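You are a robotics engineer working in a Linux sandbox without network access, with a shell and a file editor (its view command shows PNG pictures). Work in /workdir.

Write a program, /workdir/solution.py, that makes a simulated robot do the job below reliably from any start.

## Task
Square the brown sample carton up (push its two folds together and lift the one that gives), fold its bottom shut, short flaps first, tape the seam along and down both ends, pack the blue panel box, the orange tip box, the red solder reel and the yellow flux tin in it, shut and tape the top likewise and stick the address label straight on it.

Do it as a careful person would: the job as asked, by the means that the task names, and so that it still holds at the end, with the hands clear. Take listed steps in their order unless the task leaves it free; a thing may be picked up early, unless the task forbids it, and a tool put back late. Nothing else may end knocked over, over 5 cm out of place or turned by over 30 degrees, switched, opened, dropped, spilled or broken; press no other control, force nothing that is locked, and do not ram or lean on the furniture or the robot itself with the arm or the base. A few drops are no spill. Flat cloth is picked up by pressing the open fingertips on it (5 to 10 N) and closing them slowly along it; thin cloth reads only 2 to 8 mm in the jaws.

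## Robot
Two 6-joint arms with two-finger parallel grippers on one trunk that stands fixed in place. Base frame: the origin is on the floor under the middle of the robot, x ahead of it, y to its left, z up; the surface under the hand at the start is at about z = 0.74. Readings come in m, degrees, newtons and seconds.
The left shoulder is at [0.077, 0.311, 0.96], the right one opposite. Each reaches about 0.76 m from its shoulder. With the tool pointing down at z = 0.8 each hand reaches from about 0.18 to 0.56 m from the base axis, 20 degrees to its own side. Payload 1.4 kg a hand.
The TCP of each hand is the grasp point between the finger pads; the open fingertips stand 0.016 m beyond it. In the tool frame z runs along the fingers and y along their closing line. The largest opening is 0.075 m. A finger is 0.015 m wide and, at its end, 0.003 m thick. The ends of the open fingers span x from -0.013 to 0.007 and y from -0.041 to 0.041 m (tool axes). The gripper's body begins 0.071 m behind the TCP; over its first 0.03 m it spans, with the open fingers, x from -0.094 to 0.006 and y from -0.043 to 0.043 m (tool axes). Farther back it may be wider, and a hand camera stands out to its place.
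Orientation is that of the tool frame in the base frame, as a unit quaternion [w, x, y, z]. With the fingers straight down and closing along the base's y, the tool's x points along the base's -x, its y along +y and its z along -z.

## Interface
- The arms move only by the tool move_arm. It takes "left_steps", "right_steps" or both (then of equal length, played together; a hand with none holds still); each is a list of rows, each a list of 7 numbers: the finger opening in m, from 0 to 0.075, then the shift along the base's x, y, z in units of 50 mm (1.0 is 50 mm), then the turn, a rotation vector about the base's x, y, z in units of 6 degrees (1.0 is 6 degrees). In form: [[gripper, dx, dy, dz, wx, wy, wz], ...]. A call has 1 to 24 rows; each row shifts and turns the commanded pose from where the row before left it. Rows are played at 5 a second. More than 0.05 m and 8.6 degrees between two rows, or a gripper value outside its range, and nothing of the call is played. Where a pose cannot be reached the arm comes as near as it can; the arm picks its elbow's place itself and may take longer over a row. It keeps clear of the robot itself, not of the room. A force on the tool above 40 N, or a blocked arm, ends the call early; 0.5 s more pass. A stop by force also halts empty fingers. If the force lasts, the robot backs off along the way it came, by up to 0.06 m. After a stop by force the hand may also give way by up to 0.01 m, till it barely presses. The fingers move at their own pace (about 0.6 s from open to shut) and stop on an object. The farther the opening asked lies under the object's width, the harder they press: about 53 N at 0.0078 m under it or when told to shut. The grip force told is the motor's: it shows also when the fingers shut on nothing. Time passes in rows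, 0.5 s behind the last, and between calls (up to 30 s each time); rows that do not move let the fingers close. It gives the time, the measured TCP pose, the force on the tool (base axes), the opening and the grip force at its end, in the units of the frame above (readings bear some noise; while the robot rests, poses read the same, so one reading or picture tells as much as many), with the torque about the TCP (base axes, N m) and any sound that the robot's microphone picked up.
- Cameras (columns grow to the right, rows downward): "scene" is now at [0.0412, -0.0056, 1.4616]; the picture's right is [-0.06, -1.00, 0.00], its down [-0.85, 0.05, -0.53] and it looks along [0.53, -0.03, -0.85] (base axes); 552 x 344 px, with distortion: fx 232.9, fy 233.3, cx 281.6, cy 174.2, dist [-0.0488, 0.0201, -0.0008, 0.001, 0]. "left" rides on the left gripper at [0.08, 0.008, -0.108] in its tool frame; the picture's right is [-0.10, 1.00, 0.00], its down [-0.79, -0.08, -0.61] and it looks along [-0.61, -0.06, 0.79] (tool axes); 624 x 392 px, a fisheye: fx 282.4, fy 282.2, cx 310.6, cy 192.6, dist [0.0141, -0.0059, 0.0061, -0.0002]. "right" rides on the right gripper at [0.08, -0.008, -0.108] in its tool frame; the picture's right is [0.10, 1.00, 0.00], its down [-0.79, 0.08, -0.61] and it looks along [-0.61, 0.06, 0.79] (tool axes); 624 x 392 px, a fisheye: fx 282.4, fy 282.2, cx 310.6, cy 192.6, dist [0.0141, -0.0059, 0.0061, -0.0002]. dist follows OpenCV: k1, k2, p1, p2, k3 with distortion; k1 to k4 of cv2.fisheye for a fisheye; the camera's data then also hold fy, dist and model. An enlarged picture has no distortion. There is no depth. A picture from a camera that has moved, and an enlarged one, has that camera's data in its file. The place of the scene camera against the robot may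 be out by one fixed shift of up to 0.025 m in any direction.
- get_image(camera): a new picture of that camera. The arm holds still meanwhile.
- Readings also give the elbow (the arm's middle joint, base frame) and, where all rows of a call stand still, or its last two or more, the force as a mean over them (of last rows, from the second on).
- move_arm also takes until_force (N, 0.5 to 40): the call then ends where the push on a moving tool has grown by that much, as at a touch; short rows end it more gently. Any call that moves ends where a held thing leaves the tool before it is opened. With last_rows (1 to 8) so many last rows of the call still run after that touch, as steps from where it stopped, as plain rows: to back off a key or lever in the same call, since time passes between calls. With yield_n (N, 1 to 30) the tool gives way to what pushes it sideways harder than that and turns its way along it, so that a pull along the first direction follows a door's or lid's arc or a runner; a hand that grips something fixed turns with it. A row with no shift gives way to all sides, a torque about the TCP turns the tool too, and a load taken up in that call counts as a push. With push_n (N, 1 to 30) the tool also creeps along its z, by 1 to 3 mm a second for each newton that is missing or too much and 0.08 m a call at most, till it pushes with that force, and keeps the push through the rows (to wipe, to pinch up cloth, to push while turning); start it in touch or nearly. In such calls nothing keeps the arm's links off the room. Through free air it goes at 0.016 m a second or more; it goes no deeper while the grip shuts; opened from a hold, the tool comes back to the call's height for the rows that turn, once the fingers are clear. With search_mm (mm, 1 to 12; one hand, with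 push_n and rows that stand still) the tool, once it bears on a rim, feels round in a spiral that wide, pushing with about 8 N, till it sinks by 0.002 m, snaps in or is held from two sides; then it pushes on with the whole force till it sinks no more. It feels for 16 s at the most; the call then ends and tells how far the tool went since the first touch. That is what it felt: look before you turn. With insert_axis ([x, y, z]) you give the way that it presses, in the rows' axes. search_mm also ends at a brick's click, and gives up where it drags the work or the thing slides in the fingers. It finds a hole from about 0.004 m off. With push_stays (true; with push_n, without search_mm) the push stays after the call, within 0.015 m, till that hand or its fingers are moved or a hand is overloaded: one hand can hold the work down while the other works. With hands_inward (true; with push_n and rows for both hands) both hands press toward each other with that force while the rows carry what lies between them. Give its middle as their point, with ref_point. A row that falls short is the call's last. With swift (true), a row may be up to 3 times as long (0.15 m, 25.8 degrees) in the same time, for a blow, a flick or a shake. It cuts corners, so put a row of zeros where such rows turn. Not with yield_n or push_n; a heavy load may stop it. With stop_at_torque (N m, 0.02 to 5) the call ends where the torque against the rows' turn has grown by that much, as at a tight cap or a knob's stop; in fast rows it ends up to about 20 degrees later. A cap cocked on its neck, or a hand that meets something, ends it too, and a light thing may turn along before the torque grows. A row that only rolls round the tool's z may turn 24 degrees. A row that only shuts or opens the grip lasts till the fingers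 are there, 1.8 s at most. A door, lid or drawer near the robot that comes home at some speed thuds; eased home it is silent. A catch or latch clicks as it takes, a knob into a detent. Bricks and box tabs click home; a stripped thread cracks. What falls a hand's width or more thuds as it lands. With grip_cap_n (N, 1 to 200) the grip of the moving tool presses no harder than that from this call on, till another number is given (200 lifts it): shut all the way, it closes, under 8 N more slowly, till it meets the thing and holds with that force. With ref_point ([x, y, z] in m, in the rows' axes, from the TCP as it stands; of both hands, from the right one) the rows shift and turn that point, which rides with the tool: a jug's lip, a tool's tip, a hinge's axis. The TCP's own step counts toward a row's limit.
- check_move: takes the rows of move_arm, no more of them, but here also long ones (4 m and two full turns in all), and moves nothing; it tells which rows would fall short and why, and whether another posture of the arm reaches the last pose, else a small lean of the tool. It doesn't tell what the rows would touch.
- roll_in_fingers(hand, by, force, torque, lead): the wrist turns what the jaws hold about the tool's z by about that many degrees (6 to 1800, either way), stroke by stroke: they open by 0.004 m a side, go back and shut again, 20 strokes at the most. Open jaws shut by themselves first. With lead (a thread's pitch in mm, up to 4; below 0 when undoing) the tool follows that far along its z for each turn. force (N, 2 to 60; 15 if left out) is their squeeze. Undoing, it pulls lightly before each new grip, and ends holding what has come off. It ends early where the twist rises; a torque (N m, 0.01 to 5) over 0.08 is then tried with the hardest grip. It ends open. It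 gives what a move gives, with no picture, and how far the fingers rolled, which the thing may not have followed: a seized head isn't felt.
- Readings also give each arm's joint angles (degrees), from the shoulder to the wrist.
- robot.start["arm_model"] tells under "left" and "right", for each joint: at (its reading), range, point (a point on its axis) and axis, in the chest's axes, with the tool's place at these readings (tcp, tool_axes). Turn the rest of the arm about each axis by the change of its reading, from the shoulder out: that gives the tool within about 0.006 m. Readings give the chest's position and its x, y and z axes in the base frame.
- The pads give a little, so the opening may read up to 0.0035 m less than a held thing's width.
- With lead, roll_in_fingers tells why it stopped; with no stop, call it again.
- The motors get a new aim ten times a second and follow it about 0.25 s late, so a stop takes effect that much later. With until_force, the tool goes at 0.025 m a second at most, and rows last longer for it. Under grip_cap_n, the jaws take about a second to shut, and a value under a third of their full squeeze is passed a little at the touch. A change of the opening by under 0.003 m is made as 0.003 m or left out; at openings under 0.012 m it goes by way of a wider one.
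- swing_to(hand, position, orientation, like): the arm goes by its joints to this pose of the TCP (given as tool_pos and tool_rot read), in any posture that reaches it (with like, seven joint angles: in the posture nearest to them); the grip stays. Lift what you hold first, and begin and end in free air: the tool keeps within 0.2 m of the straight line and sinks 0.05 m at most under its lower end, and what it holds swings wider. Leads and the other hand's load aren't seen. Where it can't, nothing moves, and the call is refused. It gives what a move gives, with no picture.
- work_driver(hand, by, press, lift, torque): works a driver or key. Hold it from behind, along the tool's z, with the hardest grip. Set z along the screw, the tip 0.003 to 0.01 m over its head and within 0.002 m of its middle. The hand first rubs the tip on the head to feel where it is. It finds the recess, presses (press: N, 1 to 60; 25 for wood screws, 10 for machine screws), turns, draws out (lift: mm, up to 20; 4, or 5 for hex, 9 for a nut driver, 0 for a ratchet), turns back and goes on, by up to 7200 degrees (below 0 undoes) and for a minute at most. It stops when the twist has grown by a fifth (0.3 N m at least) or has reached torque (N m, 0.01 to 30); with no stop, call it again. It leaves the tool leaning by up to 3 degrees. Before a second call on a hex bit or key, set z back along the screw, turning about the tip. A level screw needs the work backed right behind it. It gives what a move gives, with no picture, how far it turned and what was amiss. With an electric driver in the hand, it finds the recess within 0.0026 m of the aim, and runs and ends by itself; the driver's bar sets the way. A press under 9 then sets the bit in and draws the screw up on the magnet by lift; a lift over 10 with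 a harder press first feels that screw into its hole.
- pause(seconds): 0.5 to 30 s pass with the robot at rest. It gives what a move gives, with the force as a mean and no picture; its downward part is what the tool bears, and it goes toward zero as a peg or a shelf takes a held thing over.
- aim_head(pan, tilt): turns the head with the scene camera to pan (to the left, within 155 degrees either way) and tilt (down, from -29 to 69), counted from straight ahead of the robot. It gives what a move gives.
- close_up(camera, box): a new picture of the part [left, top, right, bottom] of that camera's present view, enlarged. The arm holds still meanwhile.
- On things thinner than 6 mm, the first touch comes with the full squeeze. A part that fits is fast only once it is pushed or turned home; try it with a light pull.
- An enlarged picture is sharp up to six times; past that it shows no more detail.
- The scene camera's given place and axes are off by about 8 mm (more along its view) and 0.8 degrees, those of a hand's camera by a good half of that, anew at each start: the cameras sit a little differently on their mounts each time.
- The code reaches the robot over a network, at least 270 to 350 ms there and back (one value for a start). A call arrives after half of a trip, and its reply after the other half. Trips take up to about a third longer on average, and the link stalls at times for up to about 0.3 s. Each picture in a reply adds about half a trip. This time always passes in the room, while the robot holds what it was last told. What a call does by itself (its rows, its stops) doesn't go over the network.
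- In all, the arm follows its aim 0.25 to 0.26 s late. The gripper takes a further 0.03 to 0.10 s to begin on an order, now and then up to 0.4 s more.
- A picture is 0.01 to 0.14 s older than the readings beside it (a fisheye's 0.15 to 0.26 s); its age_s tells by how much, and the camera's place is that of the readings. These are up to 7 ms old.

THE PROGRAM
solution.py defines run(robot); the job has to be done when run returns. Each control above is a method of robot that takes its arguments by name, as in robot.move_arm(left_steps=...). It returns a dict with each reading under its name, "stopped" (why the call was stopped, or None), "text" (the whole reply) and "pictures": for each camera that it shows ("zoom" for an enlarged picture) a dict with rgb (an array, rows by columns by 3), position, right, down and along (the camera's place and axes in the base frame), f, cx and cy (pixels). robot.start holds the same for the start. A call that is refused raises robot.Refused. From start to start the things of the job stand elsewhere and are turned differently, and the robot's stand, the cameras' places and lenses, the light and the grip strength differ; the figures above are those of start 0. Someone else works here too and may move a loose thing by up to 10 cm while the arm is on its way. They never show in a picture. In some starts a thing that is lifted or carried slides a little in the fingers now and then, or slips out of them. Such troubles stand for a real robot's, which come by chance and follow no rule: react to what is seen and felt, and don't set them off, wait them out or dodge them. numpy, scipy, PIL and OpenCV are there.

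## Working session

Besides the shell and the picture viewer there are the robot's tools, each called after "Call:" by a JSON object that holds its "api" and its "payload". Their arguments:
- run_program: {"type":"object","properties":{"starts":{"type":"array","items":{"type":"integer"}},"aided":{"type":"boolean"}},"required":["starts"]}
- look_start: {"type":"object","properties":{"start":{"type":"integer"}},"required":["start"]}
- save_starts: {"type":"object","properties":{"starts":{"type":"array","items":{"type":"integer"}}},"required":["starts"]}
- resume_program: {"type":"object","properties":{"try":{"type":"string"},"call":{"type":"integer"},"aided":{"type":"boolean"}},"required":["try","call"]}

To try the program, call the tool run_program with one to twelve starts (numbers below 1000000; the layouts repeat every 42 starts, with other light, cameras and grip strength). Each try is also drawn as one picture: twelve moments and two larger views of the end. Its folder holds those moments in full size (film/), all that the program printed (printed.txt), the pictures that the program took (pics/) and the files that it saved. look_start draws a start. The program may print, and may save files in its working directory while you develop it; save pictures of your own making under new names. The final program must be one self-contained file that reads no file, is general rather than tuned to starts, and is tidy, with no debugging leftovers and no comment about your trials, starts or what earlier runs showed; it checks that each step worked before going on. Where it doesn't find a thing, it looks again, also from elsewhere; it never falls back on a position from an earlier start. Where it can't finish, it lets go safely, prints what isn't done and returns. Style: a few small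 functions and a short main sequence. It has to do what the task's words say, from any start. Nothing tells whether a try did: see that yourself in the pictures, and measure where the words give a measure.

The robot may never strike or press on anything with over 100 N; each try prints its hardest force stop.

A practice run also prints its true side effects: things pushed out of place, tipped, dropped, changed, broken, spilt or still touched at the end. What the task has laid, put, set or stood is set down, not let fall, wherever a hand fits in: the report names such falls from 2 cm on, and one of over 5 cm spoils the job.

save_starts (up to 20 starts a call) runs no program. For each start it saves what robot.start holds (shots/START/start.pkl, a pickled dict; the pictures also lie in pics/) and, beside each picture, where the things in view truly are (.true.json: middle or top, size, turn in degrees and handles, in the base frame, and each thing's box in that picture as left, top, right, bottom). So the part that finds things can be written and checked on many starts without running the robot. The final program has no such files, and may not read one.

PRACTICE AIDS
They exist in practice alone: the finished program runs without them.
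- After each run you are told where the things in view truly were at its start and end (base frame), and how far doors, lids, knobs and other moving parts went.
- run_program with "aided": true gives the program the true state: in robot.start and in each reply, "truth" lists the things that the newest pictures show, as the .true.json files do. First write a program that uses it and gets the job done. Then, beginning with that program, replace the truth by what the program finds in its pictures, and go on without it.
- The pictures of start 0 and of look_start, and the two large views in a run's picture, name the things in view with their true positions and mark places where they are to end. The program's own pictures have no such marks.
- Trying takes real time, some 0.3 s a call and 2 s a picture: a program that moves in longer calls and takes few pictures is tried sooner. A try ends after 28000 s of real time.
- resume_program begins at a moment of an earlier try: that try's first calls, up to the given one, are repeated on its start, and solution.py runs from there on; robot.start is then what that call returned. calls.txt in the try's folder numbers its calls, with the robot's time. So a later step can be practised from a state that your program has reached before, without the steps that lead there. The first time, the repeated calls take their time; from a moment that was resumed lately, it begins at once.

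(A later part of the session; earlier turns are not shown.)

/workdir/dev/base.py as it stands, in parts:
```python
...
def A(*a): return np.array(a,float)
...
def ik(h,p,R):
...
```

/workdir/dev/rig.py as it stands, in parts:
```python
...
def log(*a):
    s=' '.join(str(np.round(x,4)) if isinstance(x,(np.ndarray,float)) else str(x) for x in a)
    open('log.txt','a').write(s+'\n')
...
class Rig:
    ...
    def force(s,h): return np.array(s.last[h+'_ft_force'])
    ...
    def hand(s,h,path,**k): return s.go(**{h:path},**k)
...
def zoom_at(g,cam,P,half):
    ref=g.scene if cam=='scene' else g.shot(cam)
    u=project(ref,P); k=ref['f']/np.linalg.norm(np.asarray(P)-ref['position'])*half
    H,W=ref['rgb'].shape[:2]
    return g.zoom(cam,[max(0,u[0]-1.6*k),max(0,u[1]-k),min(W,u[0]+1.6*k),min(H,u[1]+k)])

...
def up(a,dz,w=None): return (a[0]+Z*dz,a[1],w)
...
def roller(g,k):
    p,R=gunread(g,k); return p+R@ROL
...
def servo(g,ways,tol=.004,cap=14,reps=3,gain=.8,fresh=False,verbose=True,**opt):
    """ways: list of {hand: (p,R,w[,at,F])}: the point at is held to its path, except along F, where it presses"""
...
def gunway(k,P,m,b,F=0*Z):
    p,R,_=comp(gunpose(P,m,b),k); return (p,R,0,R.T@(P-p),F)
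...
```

```bash
cd /workdir; cat dev/rig.py
```

```text
LOG=[]
def log(*a):
    s=' '.join(str(np.round(x,4)) if isinstance(x,(np.ndarray,float)) else str(x) for x in a)
    open('log.txt','a').write(s+'\n')
def lerp(a,b,t):
    return (a[0]+(b[0]-a[0])*t, Ro.from_rotvec(rv(b[1]@a[1].T)*t).as_matrix()@a[1], a[2]+(b[2]-a[2])*t)
class Rig:
    def __init__(s,robot):
        s.r=robot; s.last=robot.start; s.cmd={}; s.n=0; s.truth={}
        for h in SIDE: s.cmd[h]=(*s.pose(h),min(.075,s.last[h+'_gripper_width']))
        s.note(robot.start); s.scene=robot.start['pictures'].get('scene'); s.hist={}; s.mem={}
        if 'STATE' in globals():
            s.n,s.cmd,s.scene,s.mem=pickle.loads(STATE); s.scene['rgb']=np.zeros((344,552,3))
    def save(s):
        s.hist[s.n]=pickle.dumps((s.n,s.cmd,{k:v for k,v in s.scene.items() if k!='rgb'},s.mem)); pickle.dump(s.hist,open('state.pkl','wb'))
    def note(s,r):
        s.truth={t['name'].replace('brown sample carton','C'):t for t in r.get('truth',[])} or s.truth
    def pose(s,h): return np.array(s.last[h+'_tool_pos']),q2R(s.last[h+'_tool_rot'])
    def force(s,h): return np.array(s.last[h+'_ft_force'])
    def width(s,h): return s.last[h+'_gripper_width']
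    def call(s,name,**k):
        s.save(); r=getattr(s.r,name)(**k); s.n+=1; s.note(r)
        if 't' in r: s.last=r
        return r
    def go(s,left=None,right=None,step=.03,turn=7,**opt):
        """left/right: list of (p,R,grip); None keeps"""
        paths={h:(p if isinstance(p,list) else [p]) for h,p in (('left',left),('right',right)) if p is not None}
        cur={h:s.cmd[h] for h in paths}; pts={h:[cur[h]] for h in paths}; way=[]
        for k in range(max(map(len,paths.values()))):
            nxt={}
            for h,p in paths.items():
                w=tuple(p[min(k,len(p)-1)])+(None,None)
                nxt[h]=tuple(cur[h][i] if w[i] is None else w[i] for i in range(3))
            n=max(max(np.linalg.norm(nxt[h][0]-cur[h][0])/step,np.degrees(np.linalg.norm(rv(nxt[h][1]@cur[h][1].T)))/turn) for h in paths)
            n=max(1,int(np.ceil(n-1e-6)))
            for h in paths: pts[h]+=[lerp(cur[h],nxt[h],(i+1)/n) for i in range(n)]
            cur=nxt; way+=[k]*n
        N=len(pts[h])-1
        for a in range(0,N,24):
            b=min(N,a+24)
            rows={h+'_steps':[[float(np.clip(q[2],0,.075)),*map(float,(q[0]-p[0])/.05),*map(float,np.degrees(rv(q[1]@p[1].T))/6)] for p,q in zip(P[a:b],P[a+1:b+1])] for h,P in pts.items()}
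            r=s.call('move_arm',**rows,**opt)
            for h in paths: s.cmd[h]=pts[h][b]
            extra=[l for l in r['text'].split('\n') if not l.startswith(('left_','right_','chest','head','t: ','left joints','right joints','truth','stops so far'))]
            if extra: log('  !',s.n,str(extra)[:400])
            if any('out of reach' in l for l in extra) and not r['stopped']: r['stopped']='short'
            if r['stopped']:
                import re; m=re.search(r'row (\d+)',r['text']); s.done=way[min(N-1,a+(int(m[1])-1 if m else 0))]
                for h in paths: s.cmd[h]=(*s.pose(h),s.cmd[h][2])
                return False
        return True
    def hand(s,h,path,**k): return s.go(**{h:path},**k)
    def grip(s,h,w,**k): return s.hand(h,(None,None,w),**k)
    def shot(s,cam): return s.call('get_image',camera=cam)['pictures'][cam]
    def zoom(s,cam,box): return s.call('close_up',camera=cam,box=[int(b) for b in box])['pictures']['zoom']
    def st(s,tag=''):
        s.save()
        o=[f'#{s.n} t={s.last["t"]}',tag]
        for h in SIDE:
            p,R=s.pose(h); o+=[h[0].upper(),p,'e',np.round((p-s.cmd[h][0])*1000).astype(int),'F',np.round(s.force(h)).astype(int),'w',s.width(h)]
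        log(*o)
    def ct(s):
        c=s.truth.get('C'); o=[]
        if c: o+=['C',c['centre'],c['yaw'],c['tilt'],c['size']]
        o+=[''.join(w[0] for w in k.split()[1:])+'=%d'%t['now'] for k,t in sorted(s.truth.items()) if 'now' in t]
        log('   ',*o)
def project(pic,P):
    d=np.asarray(P,float)-pic['position']; x,y,z=d@pic['right'],d@pic['down'],d@pic['along']
    x,y=x/z,y/z; k=pic.get('dist')
    if k is not None and pic['model']=='fisheye':
        r=np.hypot(x,y)+1e-9; t=np.arctan(r); m=t*(1+k[0]*t**2+k[1]*t**4+k[2]*t**6+k[3]*t**8)/r; x,y=x*m,y*m
    elif k is not None:
        r2=x*x+y*y; m=1+k[0]*r2+k[1]*r2*r2+k[4]*r2**3
        x,y=x*m+2*k[2]*x*y+k[3]*(r2+2*x*x),y*m+k[2]*(r2+2*y*y)+2*k[3]*x*y
    return np.stack([pic['f']*x+pic['cx'],pic.get('fy',pic['f'])*y+pic['cy']],-1)
def rays(pic,uv):
    uv=np.asarray(uv,float); K=np.array([[pic['f'],0,pic['cx']],[0,pic.get('fy',pic['f']),pic['cy']],[0,0,1]]); k=pic.get('dist')
    f=uv.reshape(-1,1,2)
    if k is not None and pic['model']=='fisheye': n=cv2.fisheye.undistortPoints(f,K,np.array(k,float))
    else: n=cv2.undistortPoints(f,K,None if k is None else np.array(k,float))
    n=n.reshape(uv.shape)
    return n[...,:1]*np.array(pic['right'])+n[...,1:]*np.array(pic['down'])+np.array(pic['along'])
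def on_z(pic,uv,z):
    d=rays(pic,uv); o=np.array(pic['position']); return o+d*((z-o[2])/d[...,2:])
def look_pose(h,target,dist,az,el,roll=0):
    """tool pose so that the hand camera sits dist from target, looking along azimuth az, el below the horizon"""
    d=rot(Z,az)@rot(Y,el)@X; right=rot(d,roll)@rot(Z,az)@Y; C=np.column_stack([right,np.cross(d,right),d])
    s=SIDE[h]; Ct=np.column_stack([A(-.1*s,1,0),A(-.79,-.08*s,-.61),A(-.61,-.06*s,.79)]); U,_,V=np.linalg.svd(Ct); Ct=U@V
    R=C@Ct.T
    return np.asarray(target)-d*dist-R@A(.08,.008*s,-.108),R

def zoom_at(g,cam,P,half):
    ref=g.scene if cam=='scene' else g.shot(cam)
    u=project(ref,P); k=ref['f']/np.linalg.norm(np.asarray(P)-ref['position'])*half
    H,W=ref['rgb'].shape[:2]
    return g.zoom(cam,[max(0,u[0]-1.6*k),max(0,u[1]-k),min(W,u[0]+1.6*k),min(H,u[1]+k)])

def tipat(tip,R,w=None):
    return (np.asarray(tip)-R@A(-.003,0,.016),R,w)
def peek(g,tag='',P=A(.39,0,.80),half=.19):
    pic=zoom_at(g,'scene',P,half); g.st(tag); g.ct(); return pic

def tipof(g,h):
    p,R=g.pose(h); return p+R@A(-.003,0,.016)
KP=A(80,80,80,10,10,10)
def jac(h,q):
    p,R=fk(h,q); J=np.zeros((6,6))
    for j in range(6):
        d=np.array(q,float); d[j]+=.01; p2,R2=fk(h,d); J[:3,j]=(p2-p)/np.radians(.01); J[3:,j]=rv(R2@R.T)/np.radians(.01)
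    return J
def loaded(h,pose,F,at=None,T=np.zeros(3)):
    """command that makes the hand at pose push with F at point at"""
    p,R=pose[:2]; q=ik(h,p,R); at=p+R@A(-.003,0,.016) if at is None else at
    tau=jac(h,q).T@np.r_[F,np.cross(at-p,F)+T]
    return (*fk(h,q+np.degrees(tau/KP)),*pose[2:])
def springF(g,h):
    q=np.delete(g.last[h+'_joint angles'],2); qc=ik(h,*g.cmd[h][:2])
    return np.round(qc-q,1),np.round(np.linalg.solve(jac(h,q).T,KP*np.radians(qc-q)),1)
def resync(g):
    for h in SIDE: g.cmd[h]=(*g.pose(h),g.cmd[h][2])
def cpose(g):
    C=g.truth['C']; u=rot(Z,C['yaw'])@X; return A(*C['centre'][:2],.74),u,np.cross(Z,u)
ROL=A(.141,-.05,0)
def ggrasp(phi,flip,gx,gz=0.):
    z=A(np.sin(np.radians(phi)),0,-np.cos(np.radians(phi)))
    return A(gx,-.017,gz),frame(z,X if flip else -X)
def gunpose(P,m,beta):
    b=np.radians(beta); x=-(np.cos(b)*Z+np.sin(b)*m); y=np.sin(b)*Z-np.cos(b)*m
    R=np.column_stack([x,y,np.cross(x,y)]); return P-R@ROL,R
def comp(a,b,w=None): return (a[0]+a[1]@b[0],a[1]@b[1],w)
def up(a,dz,w=None): return (a[0]+Z*dz,a[1],w)
def guntruth(g):
    if 'red tape gun' not in g.truth: peek(g,'gun',A(.47,-.33,.78),.2)
    t=g.truth['red tape gun']; return A(*t['centre']),rot(Z,t['yaw'])
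def gt(g):
    t=g.truth.get('red tape gun'); log('    gun',t)
GCOM=A(.015,0,-.003)
def gunhand(G,k,F=np.zeros(3),W=4.):
    pose=comp(G,k,0); P=G[0]+G[1]@ROL; c=G[0]+G[1]@GCOM
    return loaded('right',pose,F,P,np.cross(c-P,W*Z)+0) if W==0 else loaded('right',pose,F+W*Z,P,np.cross(c-P,W*Z))
def gunread(g,k):
    p,R=g.pose('right'); Rg=R@k[1].T; return p-Rg@k[0],Rg
def roller(g,k):
    p,R=gunread(g,k); return p+R@ROL
def jmove(g,h,pose,n=8,**k):
    q0=ik(h,*g.cmd[h][:2]); q1=ik(h,*pose[:2]); w=pose[2] if len(pose)>2 else None
    return g.hand(h,[(*fk(h,q0+(q1-q0)*t),w) for t in np.linspace(0,1,n+1)[1:]],**k)
def wrench(g,h):
    q=np.delete(g.last[h+'_joint angles'],2); qc=ik(h,*g.cmd[h][:2]); return np.round(qc-q,1)

CORNER=A(.006,0,.015)
def sidehand(h,P,u,F,lean=30,roll=50,Fx=0*Z):
    """closed fingertips' corner at P, pushing along the carton's axis u (u points right)"""
    s=SIDE[h]; n=s*u; v=np.cross(Z,u)
    R=rot(np.cross(Z,n),-lean)@frame(-Z,-v*np.cos(np.radians(roll))+n*np.sin(np.radians(roll)))
    return loaded(h,(P-R@CORNER,R,0),F*n+Fx,P)
def both(c,u,half,F,**k):
    return {h:sidehand(h,c-SIDE[h]*half*u,u,F,**k) for h in SIDE}
def path2(L): return {h:[x[h] for x in L] for h in SIDE}
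def stand(g):
    """standing carton: centre on table, u (to the right wall), v"""
    T=g.truth; a,b=A(*T['C left wall']['centre']),A(*T['C right wall']['centre'])
    c=(a+b)/2; c[2]=.74; u=unit((b-a)*A(1,1,0)); return c,u,np.cross(Z,u)
def vee(H,u,th,F,off=0,w=.03):
    v=np.cross(Z,u); t=np.radians(th); e=H+.152*(np.cos(t)*u+np.sin(t)*Z); b=np.cos(t/2)*u+np.sin(t/2)*Z
    return loaded('right',tipat(e-b*((w/2)/np.tan(t/2)-off),rot(v,min(55,90-th/2))@frame(-Z,-v),w),F)
def through(g,tries=4,**k):
    """go on after stops for a lost hold"""
    for i in range(tries):
        if g.go(**k): return True
        for h in SIDE:
            if isinstance(k.get(h),list): k[h]=k[h][min(g.done,len(k[h])-1):]
def crease(a): return np.interp(a,[-5,10,35,90,140],[0,.26,.26,.17,.13])
def shortf(c,u,zh,a,r,k=1,lean=15,inpl=1.5,off=0):
    o={}; v=np.cross(Z,u)
    for h,s in SIDE.items():
        n=s*u; t=np.radians(a); R=rot(np.cross(Z,n),-lean)@rot(u,20)@frame(-Z,-v); nn=np.cos(t)*n-np.sin(t)*Z; e=np.sin(t)*n+np.cos(t)*Z
        o[h]=loaded(h,tipat(A(*c[:2],zh)-.112*n+r*e-(.005+off)*nn-.005*v,R,0),k*(nn*crease(a)/r-e*inpl*(a>5)*(a<80)))
    return o
def longf(c,u,zh,a,r,k=1,lean=30,inpl=2,off=0,near='right',dy=.015):
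    o={}; v=np.cross(Z,u)
    for h,s in SIDE.items():
        n=v if h==near else -v; t=np.radians(a); R=rot(v,-s*lean)@rot(u,25)@frame(-Z,-v); nn=np.cos(t)*n-np.sin(t)*Z; e=np.sin(t)*n+np.cos(t)*Z
        o[h]=loaded(h,tipat(A(*c[:2],zh)-.0765*n+r*e-(.004+.008*np.cos(t)+off)*nn-s*dy*u,R,0),k*(nn*1.5*crease(a)/r-e*inpl*(a>5)*(a<80)))
    return o
def longf(c,u,zh,a,r,k=1,inpl=1.5,off=0,M=1.5):
    o={}; v=np.cross(Z,u); t=np.radians(a)
    for h,s in SIDE.items():
        n=-s*v; nn=np.cos(t)*n-np.sin(t)*Z; e=np.sin(t)*n+np.cos(t)*Z
        R=rot(u,22-min(a,90)/9 if h=='left' else 25+min(a,90)/4.5)@rot(v,-s*32)@frame(-Z,-s*u)
        over=.011*max(0,1-a/40)*(h=='left')
        o[h]=loaded(h,tipat(A(*c[:2],zh)-.0765*n+r*e-(.005+over+off)*nn,R,0),k*(nn*M*crease(a)/r-e*inpl*(a>5)*(a<80)))
    return o
def long1(c,u,zh,h,a,r=.06,k=1,off=0,M=1.5,dz=0):
    """hand h folds its long flap, the other backs the opposite wall"""
    v=np.cross(Z,u); t=np.radians(a); o={}; s=SIDE[h]; n=-s*v
    ori=lambda h,p: rot(u,p)@rot(v,-SIDE[h]*32)@frame(-Z,-SIDE[h]*u)
    nn=np.cos(t)*n-np.sin(t)*Z; e=np.sin(t)*n+np.cos(t)*Z; C=A(*c[:2],zh+dz)
    F=k*(nn*M*crease(a)/r-e*3*np.interp(a,[0,10,45,80],[0,1,.5,0]))
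    over=.011*max(0,1-a/40)*(h=='left')
    o[h]=loaded(h,tipat(C-.0765*n+r*e-(.005+over+off)*nn,ori(h,22-min(a,90)/9 if h=='left' else 25+min(a,90)/6),0),F)
    b='left' if h=='right' else 'right'
    o[b]=loaded(b,tipat(C+(.0785+.003+off+.011*(b=='left'))*n-.02*Z,ori(b,18 if b=='left' else 38),0),-n*(F@n))
    return o
def ori(n,lean,tilt,xdir):
    """tool down, tip leaning toward n by lean and toward -xdir by tilt; tool x near xdir"""
    return rot(np.cross(Z,n),-lean)@rot(np.cross(Z,-xdir),-tilt)@frame(-Z,xdir)
def longg(c,u,zh,a,r,k=1,inpl=2.5,off=0,M=1.5,dz=0):
    o={}; v=np.cross(Z,u); t=np.radians(a)
    for h,s in SIDE.items():
        n=-s*v; nn=np.cos(t)*n-np.sin(t)*Z; e=np.sin(t)*n+np.cos(t)*Z
        R=ori(n,22+min(a,90)/9,28,-u) if h=='left' else ori(n,30+min(a,90)/9,0,u)
        o[h]=loaded(h,tipat(A(*c[:2],zh+dz)-.0765*n+r*e-(.005+off)*nn,R,0),k*(nn*M*crease(a)/r-e*inpl*np.interp(a,[0,10,45,80],[0,1,.6,0])))
    return o
def tipforce(h,pose,dq):
    p,R=pose[:2]; J=jac(h,ik(h,p,R)); d=R@A(-.003,0,.016); Jt=J[:3]+np.cross(J[3:].T,d).T
    return np.linalg.lstsq(Jt.T,KP*np.radians(dq),rcond=None)[0]
def track(g,ways,tol=.004,cap=14,reps=4,gain=.8,fresh=False,verbose=True,**opt):
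    """ways: list of {hand: pose}; the command runs ahead of the wish by what the arm was seen to lag"""
    B=g.mem.setdefault('bias',{})
    if fresh: B.clear()
    for w in ways:
        for i in range(reps):
            q={h:ik(h,*w[h][:2]) for h in w}
            g.go(**{h:(*fk(h,q[h]+B.get(h,0)),w[h][2]) for h in w},**{'step':.012,**opt})
            err={h:tipof(g,h)-w[h][0]-w[h][1]@A(-.003,0,.016) for h in w}; full=False
            for h in w:
                b=B.get(h,0)+gain*(q[h]-ik(h,*g.pose(h))); f=np.linalg.norm(tipforce(h,w[h],b))
                B[h]=b*min(1,cap/max(f,1e-6)); full|=f>cap
            if max(map(np.linalg.norm,err.values()))<tol: break
        if verbose: log('  tr',i+1,*[x for h in w for x in (h[0],np.round(err[h]*1000).astype(int),np.round(tipforce(h,w[h],B[h]),1))])
    return not full
def longt(c,u,zh,a,r,off=0,dz=0):
    o={}; v=np.cross(Z,u); t=np.radians(a)
    for h,s in SIDE.items():
        n=-s*v; nn=np.cos(t)*n-np.sin(t)*Z; e=np.sin(t)*n+np.cos(t)*Z
        R=ori(n,22+min(a,90)/9,28,-u) if h=='left' else ori(n,30+min(a,90)/9,0,u)
        o[h]=tipat(A(*c[:2],zh+dz)-.0765*n+r*e-(.005+off)*nn,R,0)
    return o
def holdp(c,u,zh,a,s=-.085,r=.056,dz=0,tilt=42):
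    t=np.radians(a); v=np.cross(Z,u)
    return tipat(A(*c[:2],zh+dz+r*np.cos(t)+.003*np.sin(t))+s*u,ori(v,0,tilt,-u),min(.075,2*(.0765-r*np.sin(t)+.003*np.cos(t))))
def getgun(g):
    G=(A(.419,-.306,.769),rot(Z,10))
    k=ggrasp(20,0,-.085,-.002); jmove(g,'right',up(comp(G,k),.25,.06)); g.hand('right',up(comp(G,k),.08))
    g.shot('right'); G=guntruth(g); gt(g); a=comp(G,k); g.hand('right',[up(a,.08),up(a,0)]); g.grip('right',0)
    c=G[0]+G[1]@A(.037,.0075,0)
    def turned(d): R=rot(Z,d); return c+R@(G[0]-c),R@G[1]
    g.hand('right',[up(comp(turned(d),k),.004) for d in (15,30,45,55)],turn=4)
    g.grip('right',.06); g.hand('right',up(g.cmd['right'],.12)); g.shot('right'); gt(g)
    G=guntruth(g); k=ggrasp(10,1,-.05,-.004); a=comp(G,k)
    jmove(g,'right',up(a,.12,.06)); g.hand('right',up(a,0)); g.grip('right',0); g.st('grip'); g.mem['k']=k; g.mem['G']=G
    g.hand('right',up(a,.2),step=.015)
TIP=A(-.003,0,.016)
FRIC=A(1,1,1,.15,.15,.15)
def jat(h,q,at):
    J=jac(h,q); J[:3]+=np.cross(J[3:].T,fk(h,q)[1]@at).T; return J
def servo(g,ways,tol=.004,cap=14,reps=3,gain=.8,fresh=False,verbose=True,**opt):
    """ways: list of {hand: (p,R,w[,at,F])}: the point at is held to its path, except along F, where it presses"""
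    B=g.mem.setdefault('bias',{})
    if fresh: B.clear()
    for w in ways:
        w={h:(*x,TIP,0*Z) if len(x)==3 else x for h,x in w.items()}
        q={h:ik(h,*w[h][:2]) for h in w}; J={h:jat(h,q[h],w[h][3]) for h in w}
        for i in range(reps):
            if not g.go(**{h:(*fk(h,q[h]+B.get(h,0)+np.degrees(J[h][:3].T@w[h][4]/KP)),w[h][2]) for h in w},**{'step':.012,**opt}): log('STOP',g.last['stopped'])
            err={}; full=False; out=[]
            for h,(p,R,_,at,F) in w.items():
                pm,Rm=g.pose(h); e=np.r_[p+R@at-pm-Rm@at,rv(R@Rm.T)]; raw=e[:3].copy()
                K=np.linalg.inv(J[h]@np.diag(1/KP)@J[h].T)
                if F.any():
                    n=np.r_[unit(F),0,0,0]; e-=n*(n@K@e)/(n@K@n); err[h]=raw-unit(F)*(raw@unit(F))
                else: err[h]=raw
                b=B.get(h,0)+gain*np.degrees(np.linalg.solve(J[h],e))
                f=np.linalg.lstsq(J[h][:3].T/FRIC[:,None],KP*np.radians(b)/FRIC,rcond=None)[0]
                B[h]=b*min(1,cap/max(np.linalg.norm(f),1e-6)); full|=np.linalg.norm(f)>cap
                out+=[h[0],np.round(-raw*1000).astype(int),np.round(f+F,1)]
            if max(map(np.linalg.norm,err.values()))<tol: break
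        if verbose: log('  sv',g.n,i+1,*out)
    return not full
def gunway(k,P,m,b,F=0*Z):
    p,R,_=comp(gunpose(P,m,b),k); return (p,R,0,R.T@(P-p),F)
def line(a,b,r,n): return np.c_[np.linspace(a,b,n),np.full(n,r)]
def handballs(w):
    o=[line((-.044,0,-.11),(-.044,0,-.166),.04,3),line((0,0,-.13),(.09,0,-.125),.012,5),A((.09,0,-.125,.024))]
    for s in (1,-1):
        y=s*w/2
        o+=[line((.003,y+s*.002,.013),(-.003,y+s*.015,-.06),0,7),line((-.006,y+s*.002,.013),(-.085,y+s*.015,-.06),0,7),line((-.01,s*.028,-.086),(-.078,s*.028,-.086),.021,3)]
        o[-3][:,3]=o[-2][:,3]=np.linspace(.003,.014,7)
    return np.vstack(o)
def place(B,p,R): return np.c_[B[:,:3]@R.T+p,B[:,3]]
def armballs(h,p,R,w):
    q=ik(h,p,R); _,_,(s,e,f,g)=fk(h,q,True); n=unit(np.cross(np.cross(f-e,e-s),f-e))
    return np.vstack([line(s,e,.042,7),line(e+.03*n,f,.042,7),A((*e,.055)),line(f,g,.045,2),place(handballs(w),p,R)])
GUN=np.vstack([line((-.14,-.017,0),(-.02,-.017,0),.02,6),A((.141,-.05,0,.02),(.09,-.03,0,.03))]+[A((.037+.028*np.cos(a),.0075+.028*np.sin(a),0,.033)) for a in np.arange(6)*np.pi/3])
def gap(a,b): return (np.linalg.norm(a[:,None,:3]-b[None,:,:3],axis=2)-a[:,3:]-b[None,:,3]).min()
def boxgap(a,c,half,R=np.eye(3)):
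    d=np.abs((a[:,:3]-c)@R)-half; return (np.linalg.norm(np.maximum(d,0),axis=1)+np.minimum(d.max(1),0)-a[:,3]).min()
def bodygap(a): return min(boxgap(a,A(0,0,.88),A(.15,.4,.025)),boxgap(a,A(0,0,1.2),A(.03,.03,.3)))
```

```bash
cd /workdir; cat dev/e22.py; echo ------; cat dev/e21.py; echo -----; cat dev/mk; cat dev/state; cat dev/last; cat dev/v
```

```text
def run(robot):
    g=Rig(robot); P=A(.36,.03,.88); zh=.9125
    c,u=g.mem['c']; v=np.cross(Z,u); k=g.mem['k']; m=-u; top=A(*c[:2],zh+.002)+.005*v
    W=lambda s,z,F=0*Z,b=0: {'right':gunway(k,top+s*m+z*Z,m,b,F)}
    for z,b in ((-.03,50),(-.03,56),(-.03,62),(-.03,68),(-.015,68),(-.005,68),(-.02,68),(-.035,68),(-.05,68)):
        servo(g,[W(.124,z,-6*m,b)],verbose=False,reps=2); r=roller(g,k)-top; log(g.n,'z,b',z,b,'s %.4f v %.4f z %.4f'%(r@m,r@v,r@Z),np.round(g.force('right')@m))
    zoom_at(g,'scene',P,.08)
------
def run(robot):
    g=Rig(robot); P=A(.43,-.03,.88); zh=.9125
    c,u=g.mem['c']; v=np.cross(Z,u)
    g.hand('right',up(g.cmd['right'],.2),step=.015); k=g.mem['k']; m=-u; top=A(*c[:2],zh+.002)+.005*v
    g.hand('right',up(g.cmd['right'],.02)); jmove(g,'right',gunway(k,A(.5,-.36,.98),rot(Z,110)@X,0)[:3],turn=5); g.hand('right',gunway(k,top+.16*u+.09*Z,m,0)[:3],turn=5)
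    g.go(left=[holdp(c,u,zh,45,dz=.08),holdp(c,u,zh,45,dz=.01)])
    servo(g,[{'left':holdp(c,u,zh,a)} for a in (45,55,65,75,85)]+[{'left':(*holdp(c,u,zh,90),TIP,-5*Z)}],fresh=True,cap=20,verbose=False); peek(g,'held',P,.2)
    W=lambda s,z,F=0*Z,b=0: {'right':gunway(k,top+s*m+z*Z,m,b,F)}
    servo(g,[W(-.155,.03),W(-.15,-.02),W(-.14,-.05),W(-.13,-.05)],verbose=False)
    servo(g,[W(-.124,z,4*m) for z in (-.05,-.035,-.02,-.005)]+[W(-.12,.009,3*m-3*Z)]+[W(s,.0125,-6*Z) for s in (-.105,-.08,-.05,-.02,.01)],verbose=False); peek(g,'along',P,.2); gt(g)
    g.go(left=holdp(c,u,zh,90,dz=.005),step=.01); g.go(left=holdp(c,u,zh,90,dz=.04,s=-.10))
    H=lambda s,y,dz: tipat(top+s*m+y*v+dz*Z,ori(-v,32,30,-u),0)
    g.go(left=[H(.09,.07,.04),H(.02,.056,.04),H(.02,.054,.012)]); g.mem['bias'].pop('left')
    servo(g,[{'left':H(.02,.054,.008)},{'left':(*H(.02,.054,.002),TIP,-4*Z)},{'left':(*H(.02,.054,.002),TIP,-14*Z)}],verbose=False); peek(g,'hold2',P,.17)
    servo(g,[W(s,.0125,-6*Z,b) for s,b in ((.03,8),(.05,16),(.075,25),(.095,33),(.11,40))]); peek(g,'end',P,.17); gt(g)
    servo(g,[W(.11+.0125*np.sin(t),.0125*np.cos(t),-5*(Z*np.cos(t)+m*np.sin(t)),45) for t in np.radians([20,40,60,85])]); peek(g,'corner',P,.17)
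    servo(g,[W(.124,z,-6*m,50) for z in (-.015,-.03,-.045,-.055)]); peek(g,'down',P,.17); gt(g)
-----
#!/bin/bash
cd /workdir; cat dev/base.py dev/rig.py "$@" > solution.py; python3 -m py_compile solution.py && python3 dev/names.py solution.py && date +%T
#!/usr/bin/env python3
import sys,pickle,glob
d=glob.glob('/workdir/runs/%03d_*'%int(sys.argv[1]))[0]
open('/workdir/dev/_state.py','w').write('STATE=%r\n'%pickle.load(open(d+'/state.pkl','rb'))[int(sys.argv[2])])
#!/bin/bash
ls -d /workdir/runs/* | sort | tail -${1:-1} | head -1
#!/bin/bash
# tile the last run's pictures: v cols width pattern [n-th last run]
cd /workdir; R=$(dev/last ${4:-1}); python3 dev/tile.py view/a.png $1 $2 $(ls $R/pics/*.png | grep -v /000_ | grep -E "${3:-.}")
```

Call:
{"api": "resume_program", "payload": {"try": "040_start0", "call": 248, "aided": true}}

```text
start 0: the program ran to its end; ended at 474 s after 11 calls; force stops 0; side effects: so carton back bottom is still touched; so gun is still touched; picture: runs/041_start0/film.png
truly, at the start (base frame, m): brown sample carton middle [0.383, 0.045, 0.742], turned -84.0 degrees; blue panel box middle [0.605, 0.133, 0.759], turned -42.0 degrees; brown sample carton inside top [0.341, 0.041, 0.818], turned -84.0 degrees; orange tip box middle [0.675, -0.425, 0.752], turned 100.0 degrees; red solder reel middle [0.546, 0.259, 0.756], turned 84.0 degrees; yellow flux tin middle [0.498, -0.507, 0.755], turned 174.0 degrees; address label middle [0.324, 0.3, 0.815], turned -103.0 degrees; label feeder middle [0.356, 0.293, 0.777], turned -103.0 degrees; red tape gun middle [0.419, -0.306, 0.769], turned 10.0 degrees; brown sample carton right bottom flap middle [0.32, -0.148, 0.744], turned to -0.0 degrees (shut 90.0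, open 0.0); brown sample carton back bottom flap middle [0.313, -0.113, 0.751], turned to 0.0 degrees (shut 90.0, open 0.0); brown sample carton right wall middle [0.402, -0.139, 0.744], turned to 2.0 degrees (shut 90.0, open 0.0)
truly, at the end (base frame, m): brown sample carton middle [0.399, -0.089, 0.864], turned -33.0 degrees; blue panel box middle [0.605, 0.133, 0.759], turned -42.0 degrees; brown sample carton inside top [0.442, -0.025, 0.906], turned -33.0 degrees; orange tip box middle [0.675, -0.425, 0.752], turned 100.0 degrees; red solder reel middle [0.546, 0.259, 0.756], turned 84.0 degrees; yellow flux tin middle [0.498, -0.507, 0.755], turned 174.0 degrees; address label middle [0.324, 0.3, 0.815], turned -103.0 degrees; brown sample carton back bottom flap middle [0.467, 0.005, 0.912], turned to 90.3 degrees (shut 90.0, open 0.0); brown sample carton back wall middle [0.488, 0.036, 0.864], turned to 92.1 degrees (shut 90.0, open 0.0); red tape gun middle [0.251, 0.113, 0.953], turned -30.0 degrees; brown sample carton left bottom flap middle [0.382, 0.013, 0.908], turned to 90.0 degrees (shut 90.0, open 0.0); brown sample carton front bottom flap middle [0.42, -0.057, 0.912], turned to 90.3 degrees (shut 90.0, open 0.0); brown sample carton left wall middle [0.351, 0.036, 0.864], turned to 87.9 degrees (shut 90.0, open 0.0); brown sample carton right bottom flap middle [0.506, -0.066, 0.908], turned to 90.0 degrees (shut 90.0, open 0.0); brown sample carton back top flap middle [0.488, 0.036, 0.778], turned to 0.2 degrees (shut 90.0, open 0.0); brown sample carton left top flap middle [0.351, 0.036, 0.781], turned to 0.0 degrees (shut 90.0, open 0.0)
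truly, parts that move: brown sample carton right bottom flap turns from 90 (shut) to 0 (open) degrees: -0 at the start, -0 to 90.1 on the way, 90 at the end; brown sample carton back bottom flap turns from 90 (shut) to 0 (open) degrees: 0 at the start, 0 to 90.3 on the way, 90.3 at the end; brown sample carton right wall turns from 90 (shut) to 0 (open) degrees: 2 at the start, 2 to 2 on the way, 2 at the end; brown sample carton back wall turns from 90 (shut) to 0 (open) degrees: 92 at the start, 92 to 92.2 on the way, 92.1 at the end; brown sample carton left bottom flap turns from 90 (shut) to 0 (open) degrees: 89.9 at the start, 89.9 to 90 on the way, 90 at the end; brown sample carton front bottom flap turns from 90 (shut) to 0 (open) degrees: 53.2 at the start, 53.2 to 90.3 on the way, 90.3 at the end; brown sample carton left wall turns from 90 (shut) to 0 (open) degrees: 88 at the start, 87.8 to 88 on the way, 87.9 at the end; brown sample carton back top flap turns from 90 (shut) to 0 (open) degrees: -0.3 at the start, -0.3 to 0.6 on the way, 0.2 at the end
```

```bash
cd /workdir; R=$(dev/last); cat $R/log.txt; ls $R/pics | tail; 
```

```text
249 z,b -0.03 50 s 0.1269 v -0.0012 z -0.0293 -0.0
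250 z,b -0.03 56 s 0.1333 v 0.0018 z -0.0328 -2.0
251 z,b -0.03 62 s 0.1306 v 0.0005 z -0.0338 -1.0
252 z,b -0.03 68 s 0.1316 v 0.0024 z -0.0328 -1.0
253 z,b -0.015 68 s 0.1288 v 0.0018 z -0.0182 2.0
254 z,b -0.005 68 s 0.1297 v 0.0006 z -0.0048 -1.0
256 z,b -0.02 68 s 0.1299 v 0.0000 z -0.0197 -3.0
257 z,b -0.035 68 s 0.1296 v 0.0011 z -0.0364 -0.0
258 z,b -0.05 68 s 0.1306 v 0.0001 z -0.0502 -1.0
318_zoom.json
318_zoom.png
```

View /workdir/runs/041_start0/pics/318_zoom.png

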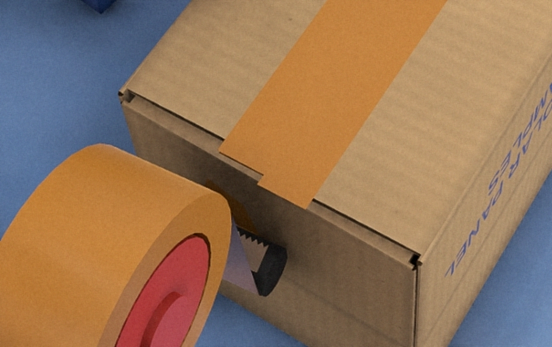

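View /workdir/runs/041_start0/film.png

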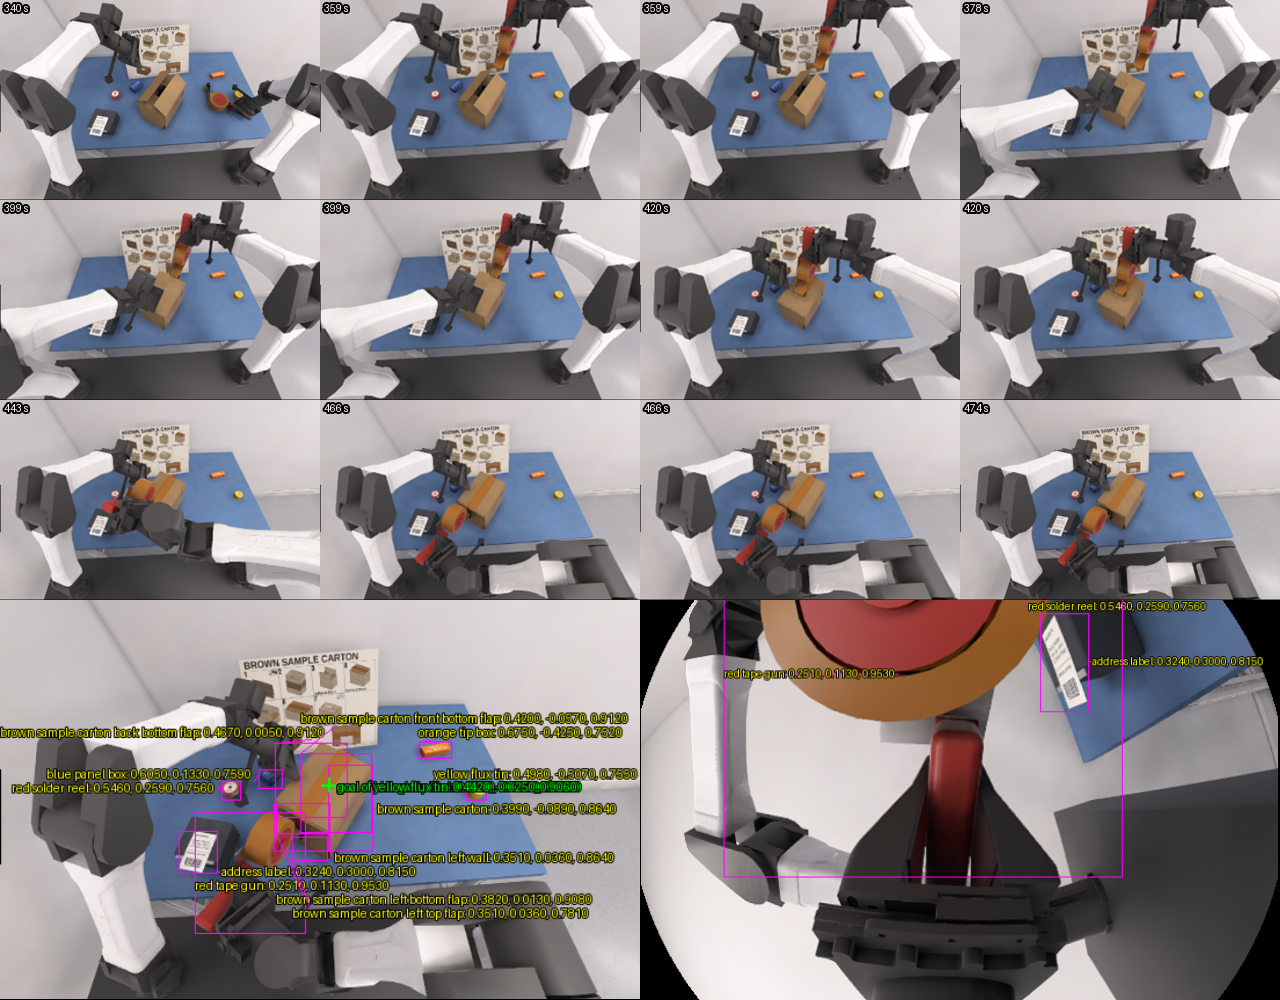

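```bash
cd /workdir; tail -60 runs/040_start0/log.txt | cut -c1-220; ls runs/040_start0/pics; grep -h "heard" runs/03[0-9]_*/log.txt | sed 's/.*heard/heard/' | cut -c1-60 | sort | uniq -c
```

```text
#184 t=378.1 held L [0.362  0.0256 0.9302] e [ 44 -44  67] F [-1  0 15] w 0.0414 R [ 0.6084 -0.1331  1.1595] e [  0  -6 -36] F [-2 -1 -5] w 0.0218
    C [0.4, -0.089, 0.864] -34.0 90 [0.22, 0.096, 0.004] bbf=89 bw=92 fbf=90 ftf=0 lbf=90 ltf=0 lw=87 rbf=90
  ! 194 ['heard: rip']
  ! 196 ['heard: rip']
  ! 197 ['heard: rip']
  ! 200 ['heard: rip']
  ! 202 ['heard: rip']
  ! 203 ['heard: rip']
  ! 204 ['heard: rip']
  ! 207 ['heard: rip']
  ! 208 ['heard: rip']
  ! 209 ['heard: rip']
#210 t=411.8 along L [0.3612 0.0261 0.93  ] e [ 44 -43  66] F [-1  0 16] w 0.0414 R [ 0.4659 -0.0332  1.1212] e [ 1 -5  3] F [3 1 4] w 0.0218
    C [0.4, -0.088, 0.864] -33.0 90 [0.22, 0.096, 0.004] bbf=90 bw=92 fbf=90 ftf=1 lbf=90 ltf=0 lw=87 rbf=90
    gun {'name': 'red tape gun', 'centre': [0.475, -0.048, 1.065], 'size': [0.307, 0.125, 0.058], 'yaw': 105.0, 'tilt': 92, 'foot_top_z': [0.908, 1.222], 'handles': [[0.461, -0.044, 1.159]]}
#218 t=425.0 hold2 L [0.4521 0.0443 0.9271] e [ 26 -31  69] F [-3  2 14] w 0.0 R [ 0.4655 -0.0329  1.1208] e [ 1 -4  2] F [0 0 1] w 0.0218
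    C [0.399, -0.089, 0.864] -33.0 90 [0.22, 0.096, 0.004] bbf=90 btf=0 bw=92 fbf=90 lbf=90 lw=87 rbf=90 rw=87
  ! 219 ['heard: rip']
  sv 221 3 r [-6  5  5] [-0.7 -2.2  0.1]
  sv 224 3 r [ 4 -1  6] [-1.3 -0.  -1.7]
  ! 225 ['heard: rip']
  sv 227 3 r [2 5 8] [-2.5 -1.1 -1.7]
  ! 228 ['heard: rip']
  sv 228 1 r [0 2 9] [-1.5 -0.1 -3.6]
  sv 231 3 r [2 2 8] [-2.6  0.1 -4.4]
#232 t=442.7 end L [0.4524 0.0445 0.9273] e [ 26 -31  70] F [-1  1 17] w 0.0 R [0.2755 0.0961 1.1023] e [ 9 -4 36] F [ 0 -2  3] w 0.0218
    C [0.399, -0.089, 0.864] -33.0 90 [0.22, 0.096, 0.004] bbf=90 btf=0 bw=92 fbf=90 lbf=90 lw=87 rbf=90 rw=87
    gun {'name': 'red tape gun', 'centre': [0.315, 0.067, 1.067], 'size': [0.307, 0.125, 0.058], 'yaw': -29.0, 'tilt': 92, 'foot_top_z': [0.908, 1.225], 'handles': [[0.252, 0.103, 1.127]]}
  sv 235 3 r [ 3 -1  9] [-2.2 -0.3 -4.8]
  sv 238 3 r [ 4 -3 11] [-2.7 -0.2 -5.7]
  sv 241 3 r [ 5 -3 13] [-3.6  0.5 -6.9]
  sv 244 3 r [-6  3 -7] [-3.1 -0.8  5.3]
#245 t=457.1 corner L [0.4523 0.0442 0.9273] e [ 26 -32  70] F [-1  1 16] w 0.0 R [0.2502 0.1134 1.0678] e [ -5  -5 -41] F [ 0  0 -5] w 0.0218
    C [0.399, -0.089, 0.864] -33.0 90 [0.22, 0.096, 0.004] bbf=90 btf=0 bw=92 fbf=90 lbf=90 lw=87 rbf=90 rw=87
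  sv 247 2 r [-2  2  2] [-2.5 -0.8  4.6]
  sv 248 1 r [-3  1  0] [-2.8 -0.7  4.5]
  sv 249 1 r [-2  0  0] [-2.9 -0.6  4.3]
  sv 250 1 r [-3  0  0] [-3.1 -0.5  4.4]
#251 t=463.8 down L [0.4523 0.0442 0.9273] e [ 26 -32  70] F [-1  1 15] w 0.0 R [0.2372 0.1199 1.0066] e [ -4  -7 -32] F [-1  0 -1] w 0.0218
    C [0.399, -0.089, 0.864] -33.0 90 [0.22, 0.096, 0.004] bbf=90 btf=0 bw=92 fbf=90 lbf=90 lw=87 rbf=90 rw=87
    gun {'name': 'red tape gun', 'centre': [0.279, 0.091, 0.976], 'size': [0.307, 0.125, 0.058], 'yaw': -30.0, 'tilt': 90, 'foot_top_z': [0.829, 1.123], 'handles': [[0.207, 0.132, 1.024]]}
238_zoom.json
238_zoom.png
265_zoom.json
265_zoom.png
274_zoom.json
274_zoom.png
289_zoom.json
289_zoom.png
302_zoom.json
302_zoom.png
308_zoom.json
308_zoom.png
     16 heard: rip']
      2 heard: snap']
```

```bash
cd /workdir; cat > dev/e23.py <<'E'
def run(robot):
    g=Rig(robot); P=A(.42,0,.90); zh=.9125
    c,u=g.mem['c']; v=np.cross(Z,u); k=g.mem['k']; m=-u; top=A(*c[:2],zh+.002)+.005*v
    W=lambda s,z,F=0*Z,b=0: {'right':gunway(k,top+s*m+z*Z,m,b,F)}
    for s,b in ((.01,-10),(.03,-10),(.03,-20),(.05,-20),(.05,-28),(.07,-28),(.07,-35),(.09,-35)):
        if ik('right',*W(s,.0125,b=b)['right'][:2]) is None: log('no ik',s,b); break
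        servo(g,[W(s,.0125,-6*Z,b)],verbose=False,reps=2); r=roller(g,k)-top; log(g.n,'s,b',s,b,'s %.4f v %.4f z %.4f'%(r@m,r@v,r@Z),np.round(g.force('right')@Z))
    zoom_at(g,'scene',P,.1)
    g.hand('right',up(g.cmd['right'],.04)); g.hand('right',(g.cmd['right'][0]+.06*m,None,None)); zoom_at(g,'scene',P,.1)
    g.hand('right',(g.cmd['right'][0]+.06*m,None,None)); zoom_at(g,'scene',P,.1)
E
dev/state 40 218; dev/mk dev/_state.py dev/e23.py
```

```text
11:45:03
```

Call:
{"api": "resume_program", "payload": {"try": "040_start0", "call": 218, "aided": true}}

```text
start 0: the program ran to its end; ended at 445 s after 16 calls; force stops 0; side effects: so carton back bottom is still touched; so gun is still touched; picture: runs/042_start0/film.png
truly, at the start (base frame, m): brown sample carton middle [0.383, 0.045, 0.742], turned -84.0 degrees; blue panel box middle [0.605, 0.133, 0.759], turned -42.0 degrees; brown sample carton inside top [0.341, 0.041, 0.818], turned -84.0 degrees; orange tip box middle [0.675, -0.425, 0.752], turned 100.0 degrees; red solder reel middle [0.546, 0.259, 0.756], turned 84.0 degrees; yellow flux tin middle [0.498, -0.507, 0.755], turned 174.0 degrees; address label middle [0.324, 0.3, 0.815], turned -103.0 degrees; label feeder middle [0.356, 0.293, 0.777], turned -103.0 degrees; red tape gun middle [0.419, -0.306, 0.769], turned 10.0 degrees; brown sample carton right bottom flap middle [0.32, -0.148, 0.744], turned to -0.0 degrees (shut 90.0, open 0.0); brown sample carton back bottom flap middle [0.313, -0.113, 0.751], turned to 0.0 degrees (shut 90.0, open 0.0); brown sample carton right wall middle [0.402, -0.139, 0.744], turned to 2.0 degrees (shut 90.0, open 0.0)
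truly, at the end (base frame, m): brown sample carton middle [0.399, -0.089, 0.864], turned -33.0 degrees; blue panel box middle [0.605, 0.133, 0.759], turned -42.0 degrees; brown sample carton inside top [0.442, -0.025, 0.906], turned -33.0 degrees; orange tip box middle [0.675, -0.425, 0.752], turned 100.0 degrees; red solder reel middle [0.546, 0.259, 0.756], turned 84.0 degrees; yellow flux tin middle [0.498, -0.507, 0.755], turned 174.0 degrees; address label middle [0.324, 0.3, 0.815], turned -103.0 degrees; brown sample carton back bottom flap middle [0.467, 0.005, 0.912], turned to 90.2 degrees (shut 90.0, open 0.0); brown sample carton back wall middle [0.489, 0.037, 0.864], turned to 92.1 degrees (shut 90.0, open 0.0); red tape gun middle [0.367, 0.022, 1.042], turned 148.0 degrees; brown sample carton left bottom flap middle [0.382, 0.014, 0.908], turned to 90.0 degrees (shut 90.0, open 0.0); brown sample carton front bottom flap middle [0.42, -0.057, 0.912], turned to 90.3 degrees (shut 90.0, open 0.0); brown sample carton left wall middle [0.351, 0.036, 0.864], turned to 87.9 degrees (shut 90.0, open 0.0); brown sample carton right bottom flap middle [0.506, -0.066, 0.908], turned to 90.0 degrees (shut 90.0, open 0.0); brown sample carton back top flap middle [0.488, 0.036, 0.778], turned to 0.3 degrees (shut 90.0, open 0.0); brown sample carton right wall middle [0.537, -0.088, 0.864], turned to 87.9 degrees (shut 90.0, open 0.0)
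truly, parts that move: brown sample carton right bottom flap turns from 90 (shut) to 0 (open) degrees: -0 at the start, -0 to 90.1 on the way, 90 at the end; brown sample carton back bottom flap turns from 90 (shut) to 0 (open) degrees: 0 at the start, 0 to 90.2 on the way, 90.2 at the end; brown sample carton right wall turns from 90 (shut) to 0 (open) degrees: 2 at the start, 2 to 87.9 on the way, 87.9 at the end; brown sample carton back wall turns from 90 (shut) to 0 (open) degrees: 92 at the start, 92 to 92.2 on the way, 92.1 at the end; brown sample carton left bottom flap turns from 90 (shut) to 0 (open) degrees: 89.9 at the start, 89.9 to 90 on the way, 90 at the end; brown sample carton front bottom flap turns from 90 (shut) to 0 (open) degrees: 53.2 at the start, 53.2 to 90.3 on the way, 90.3 at the end; brown sample carton left wall turns from 90 (shut) to 0 (open) degrees: 88 at the start, 87.8 to 88 on the way, 87.9 at the end; brown sample carton back top flap turns from 90 (shut) to 0 (open) degrees: -0.3 at the start, -0.3 to 0.6 on the way, 0.3 at the end
```

```bash
cd /workdir; R=$(dev/last); cat $R/log.txt; dev/v 2 552
```

```text
  ! 219 ['heard: rip']
219 s,b 0.01 -10 s 0.0124 v -0.0010 z 0.0126 1.0
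220 s,b 0.03 -10 s 0.0262 v 0.0013 z 0.0134 0.0
221 s,b 0.03 -20 s 0.0267 v -0.0009 z 0.0105 -0.0
  ! 222 ['heard: rip']
222 s,b 0.05 -20 s 0.0472 v -0.0015 z 0.0109 0.0
223 s,b 0.05 -28 s 0.0468 v 0.0001 z 0.0097 -0.0
225 s,b 0.07 -28 s 0.0680 v -0.0018 z 0.0103 -1.0
227 s,b 0.07 -35 s 0.0677 v -0.0003 z 0.0090 -5.0
228 s,b 0.09 -35 s 0.0885 v -0.0012 z 0.0104 -7.0
  ! 231 ['heard: snap']
```

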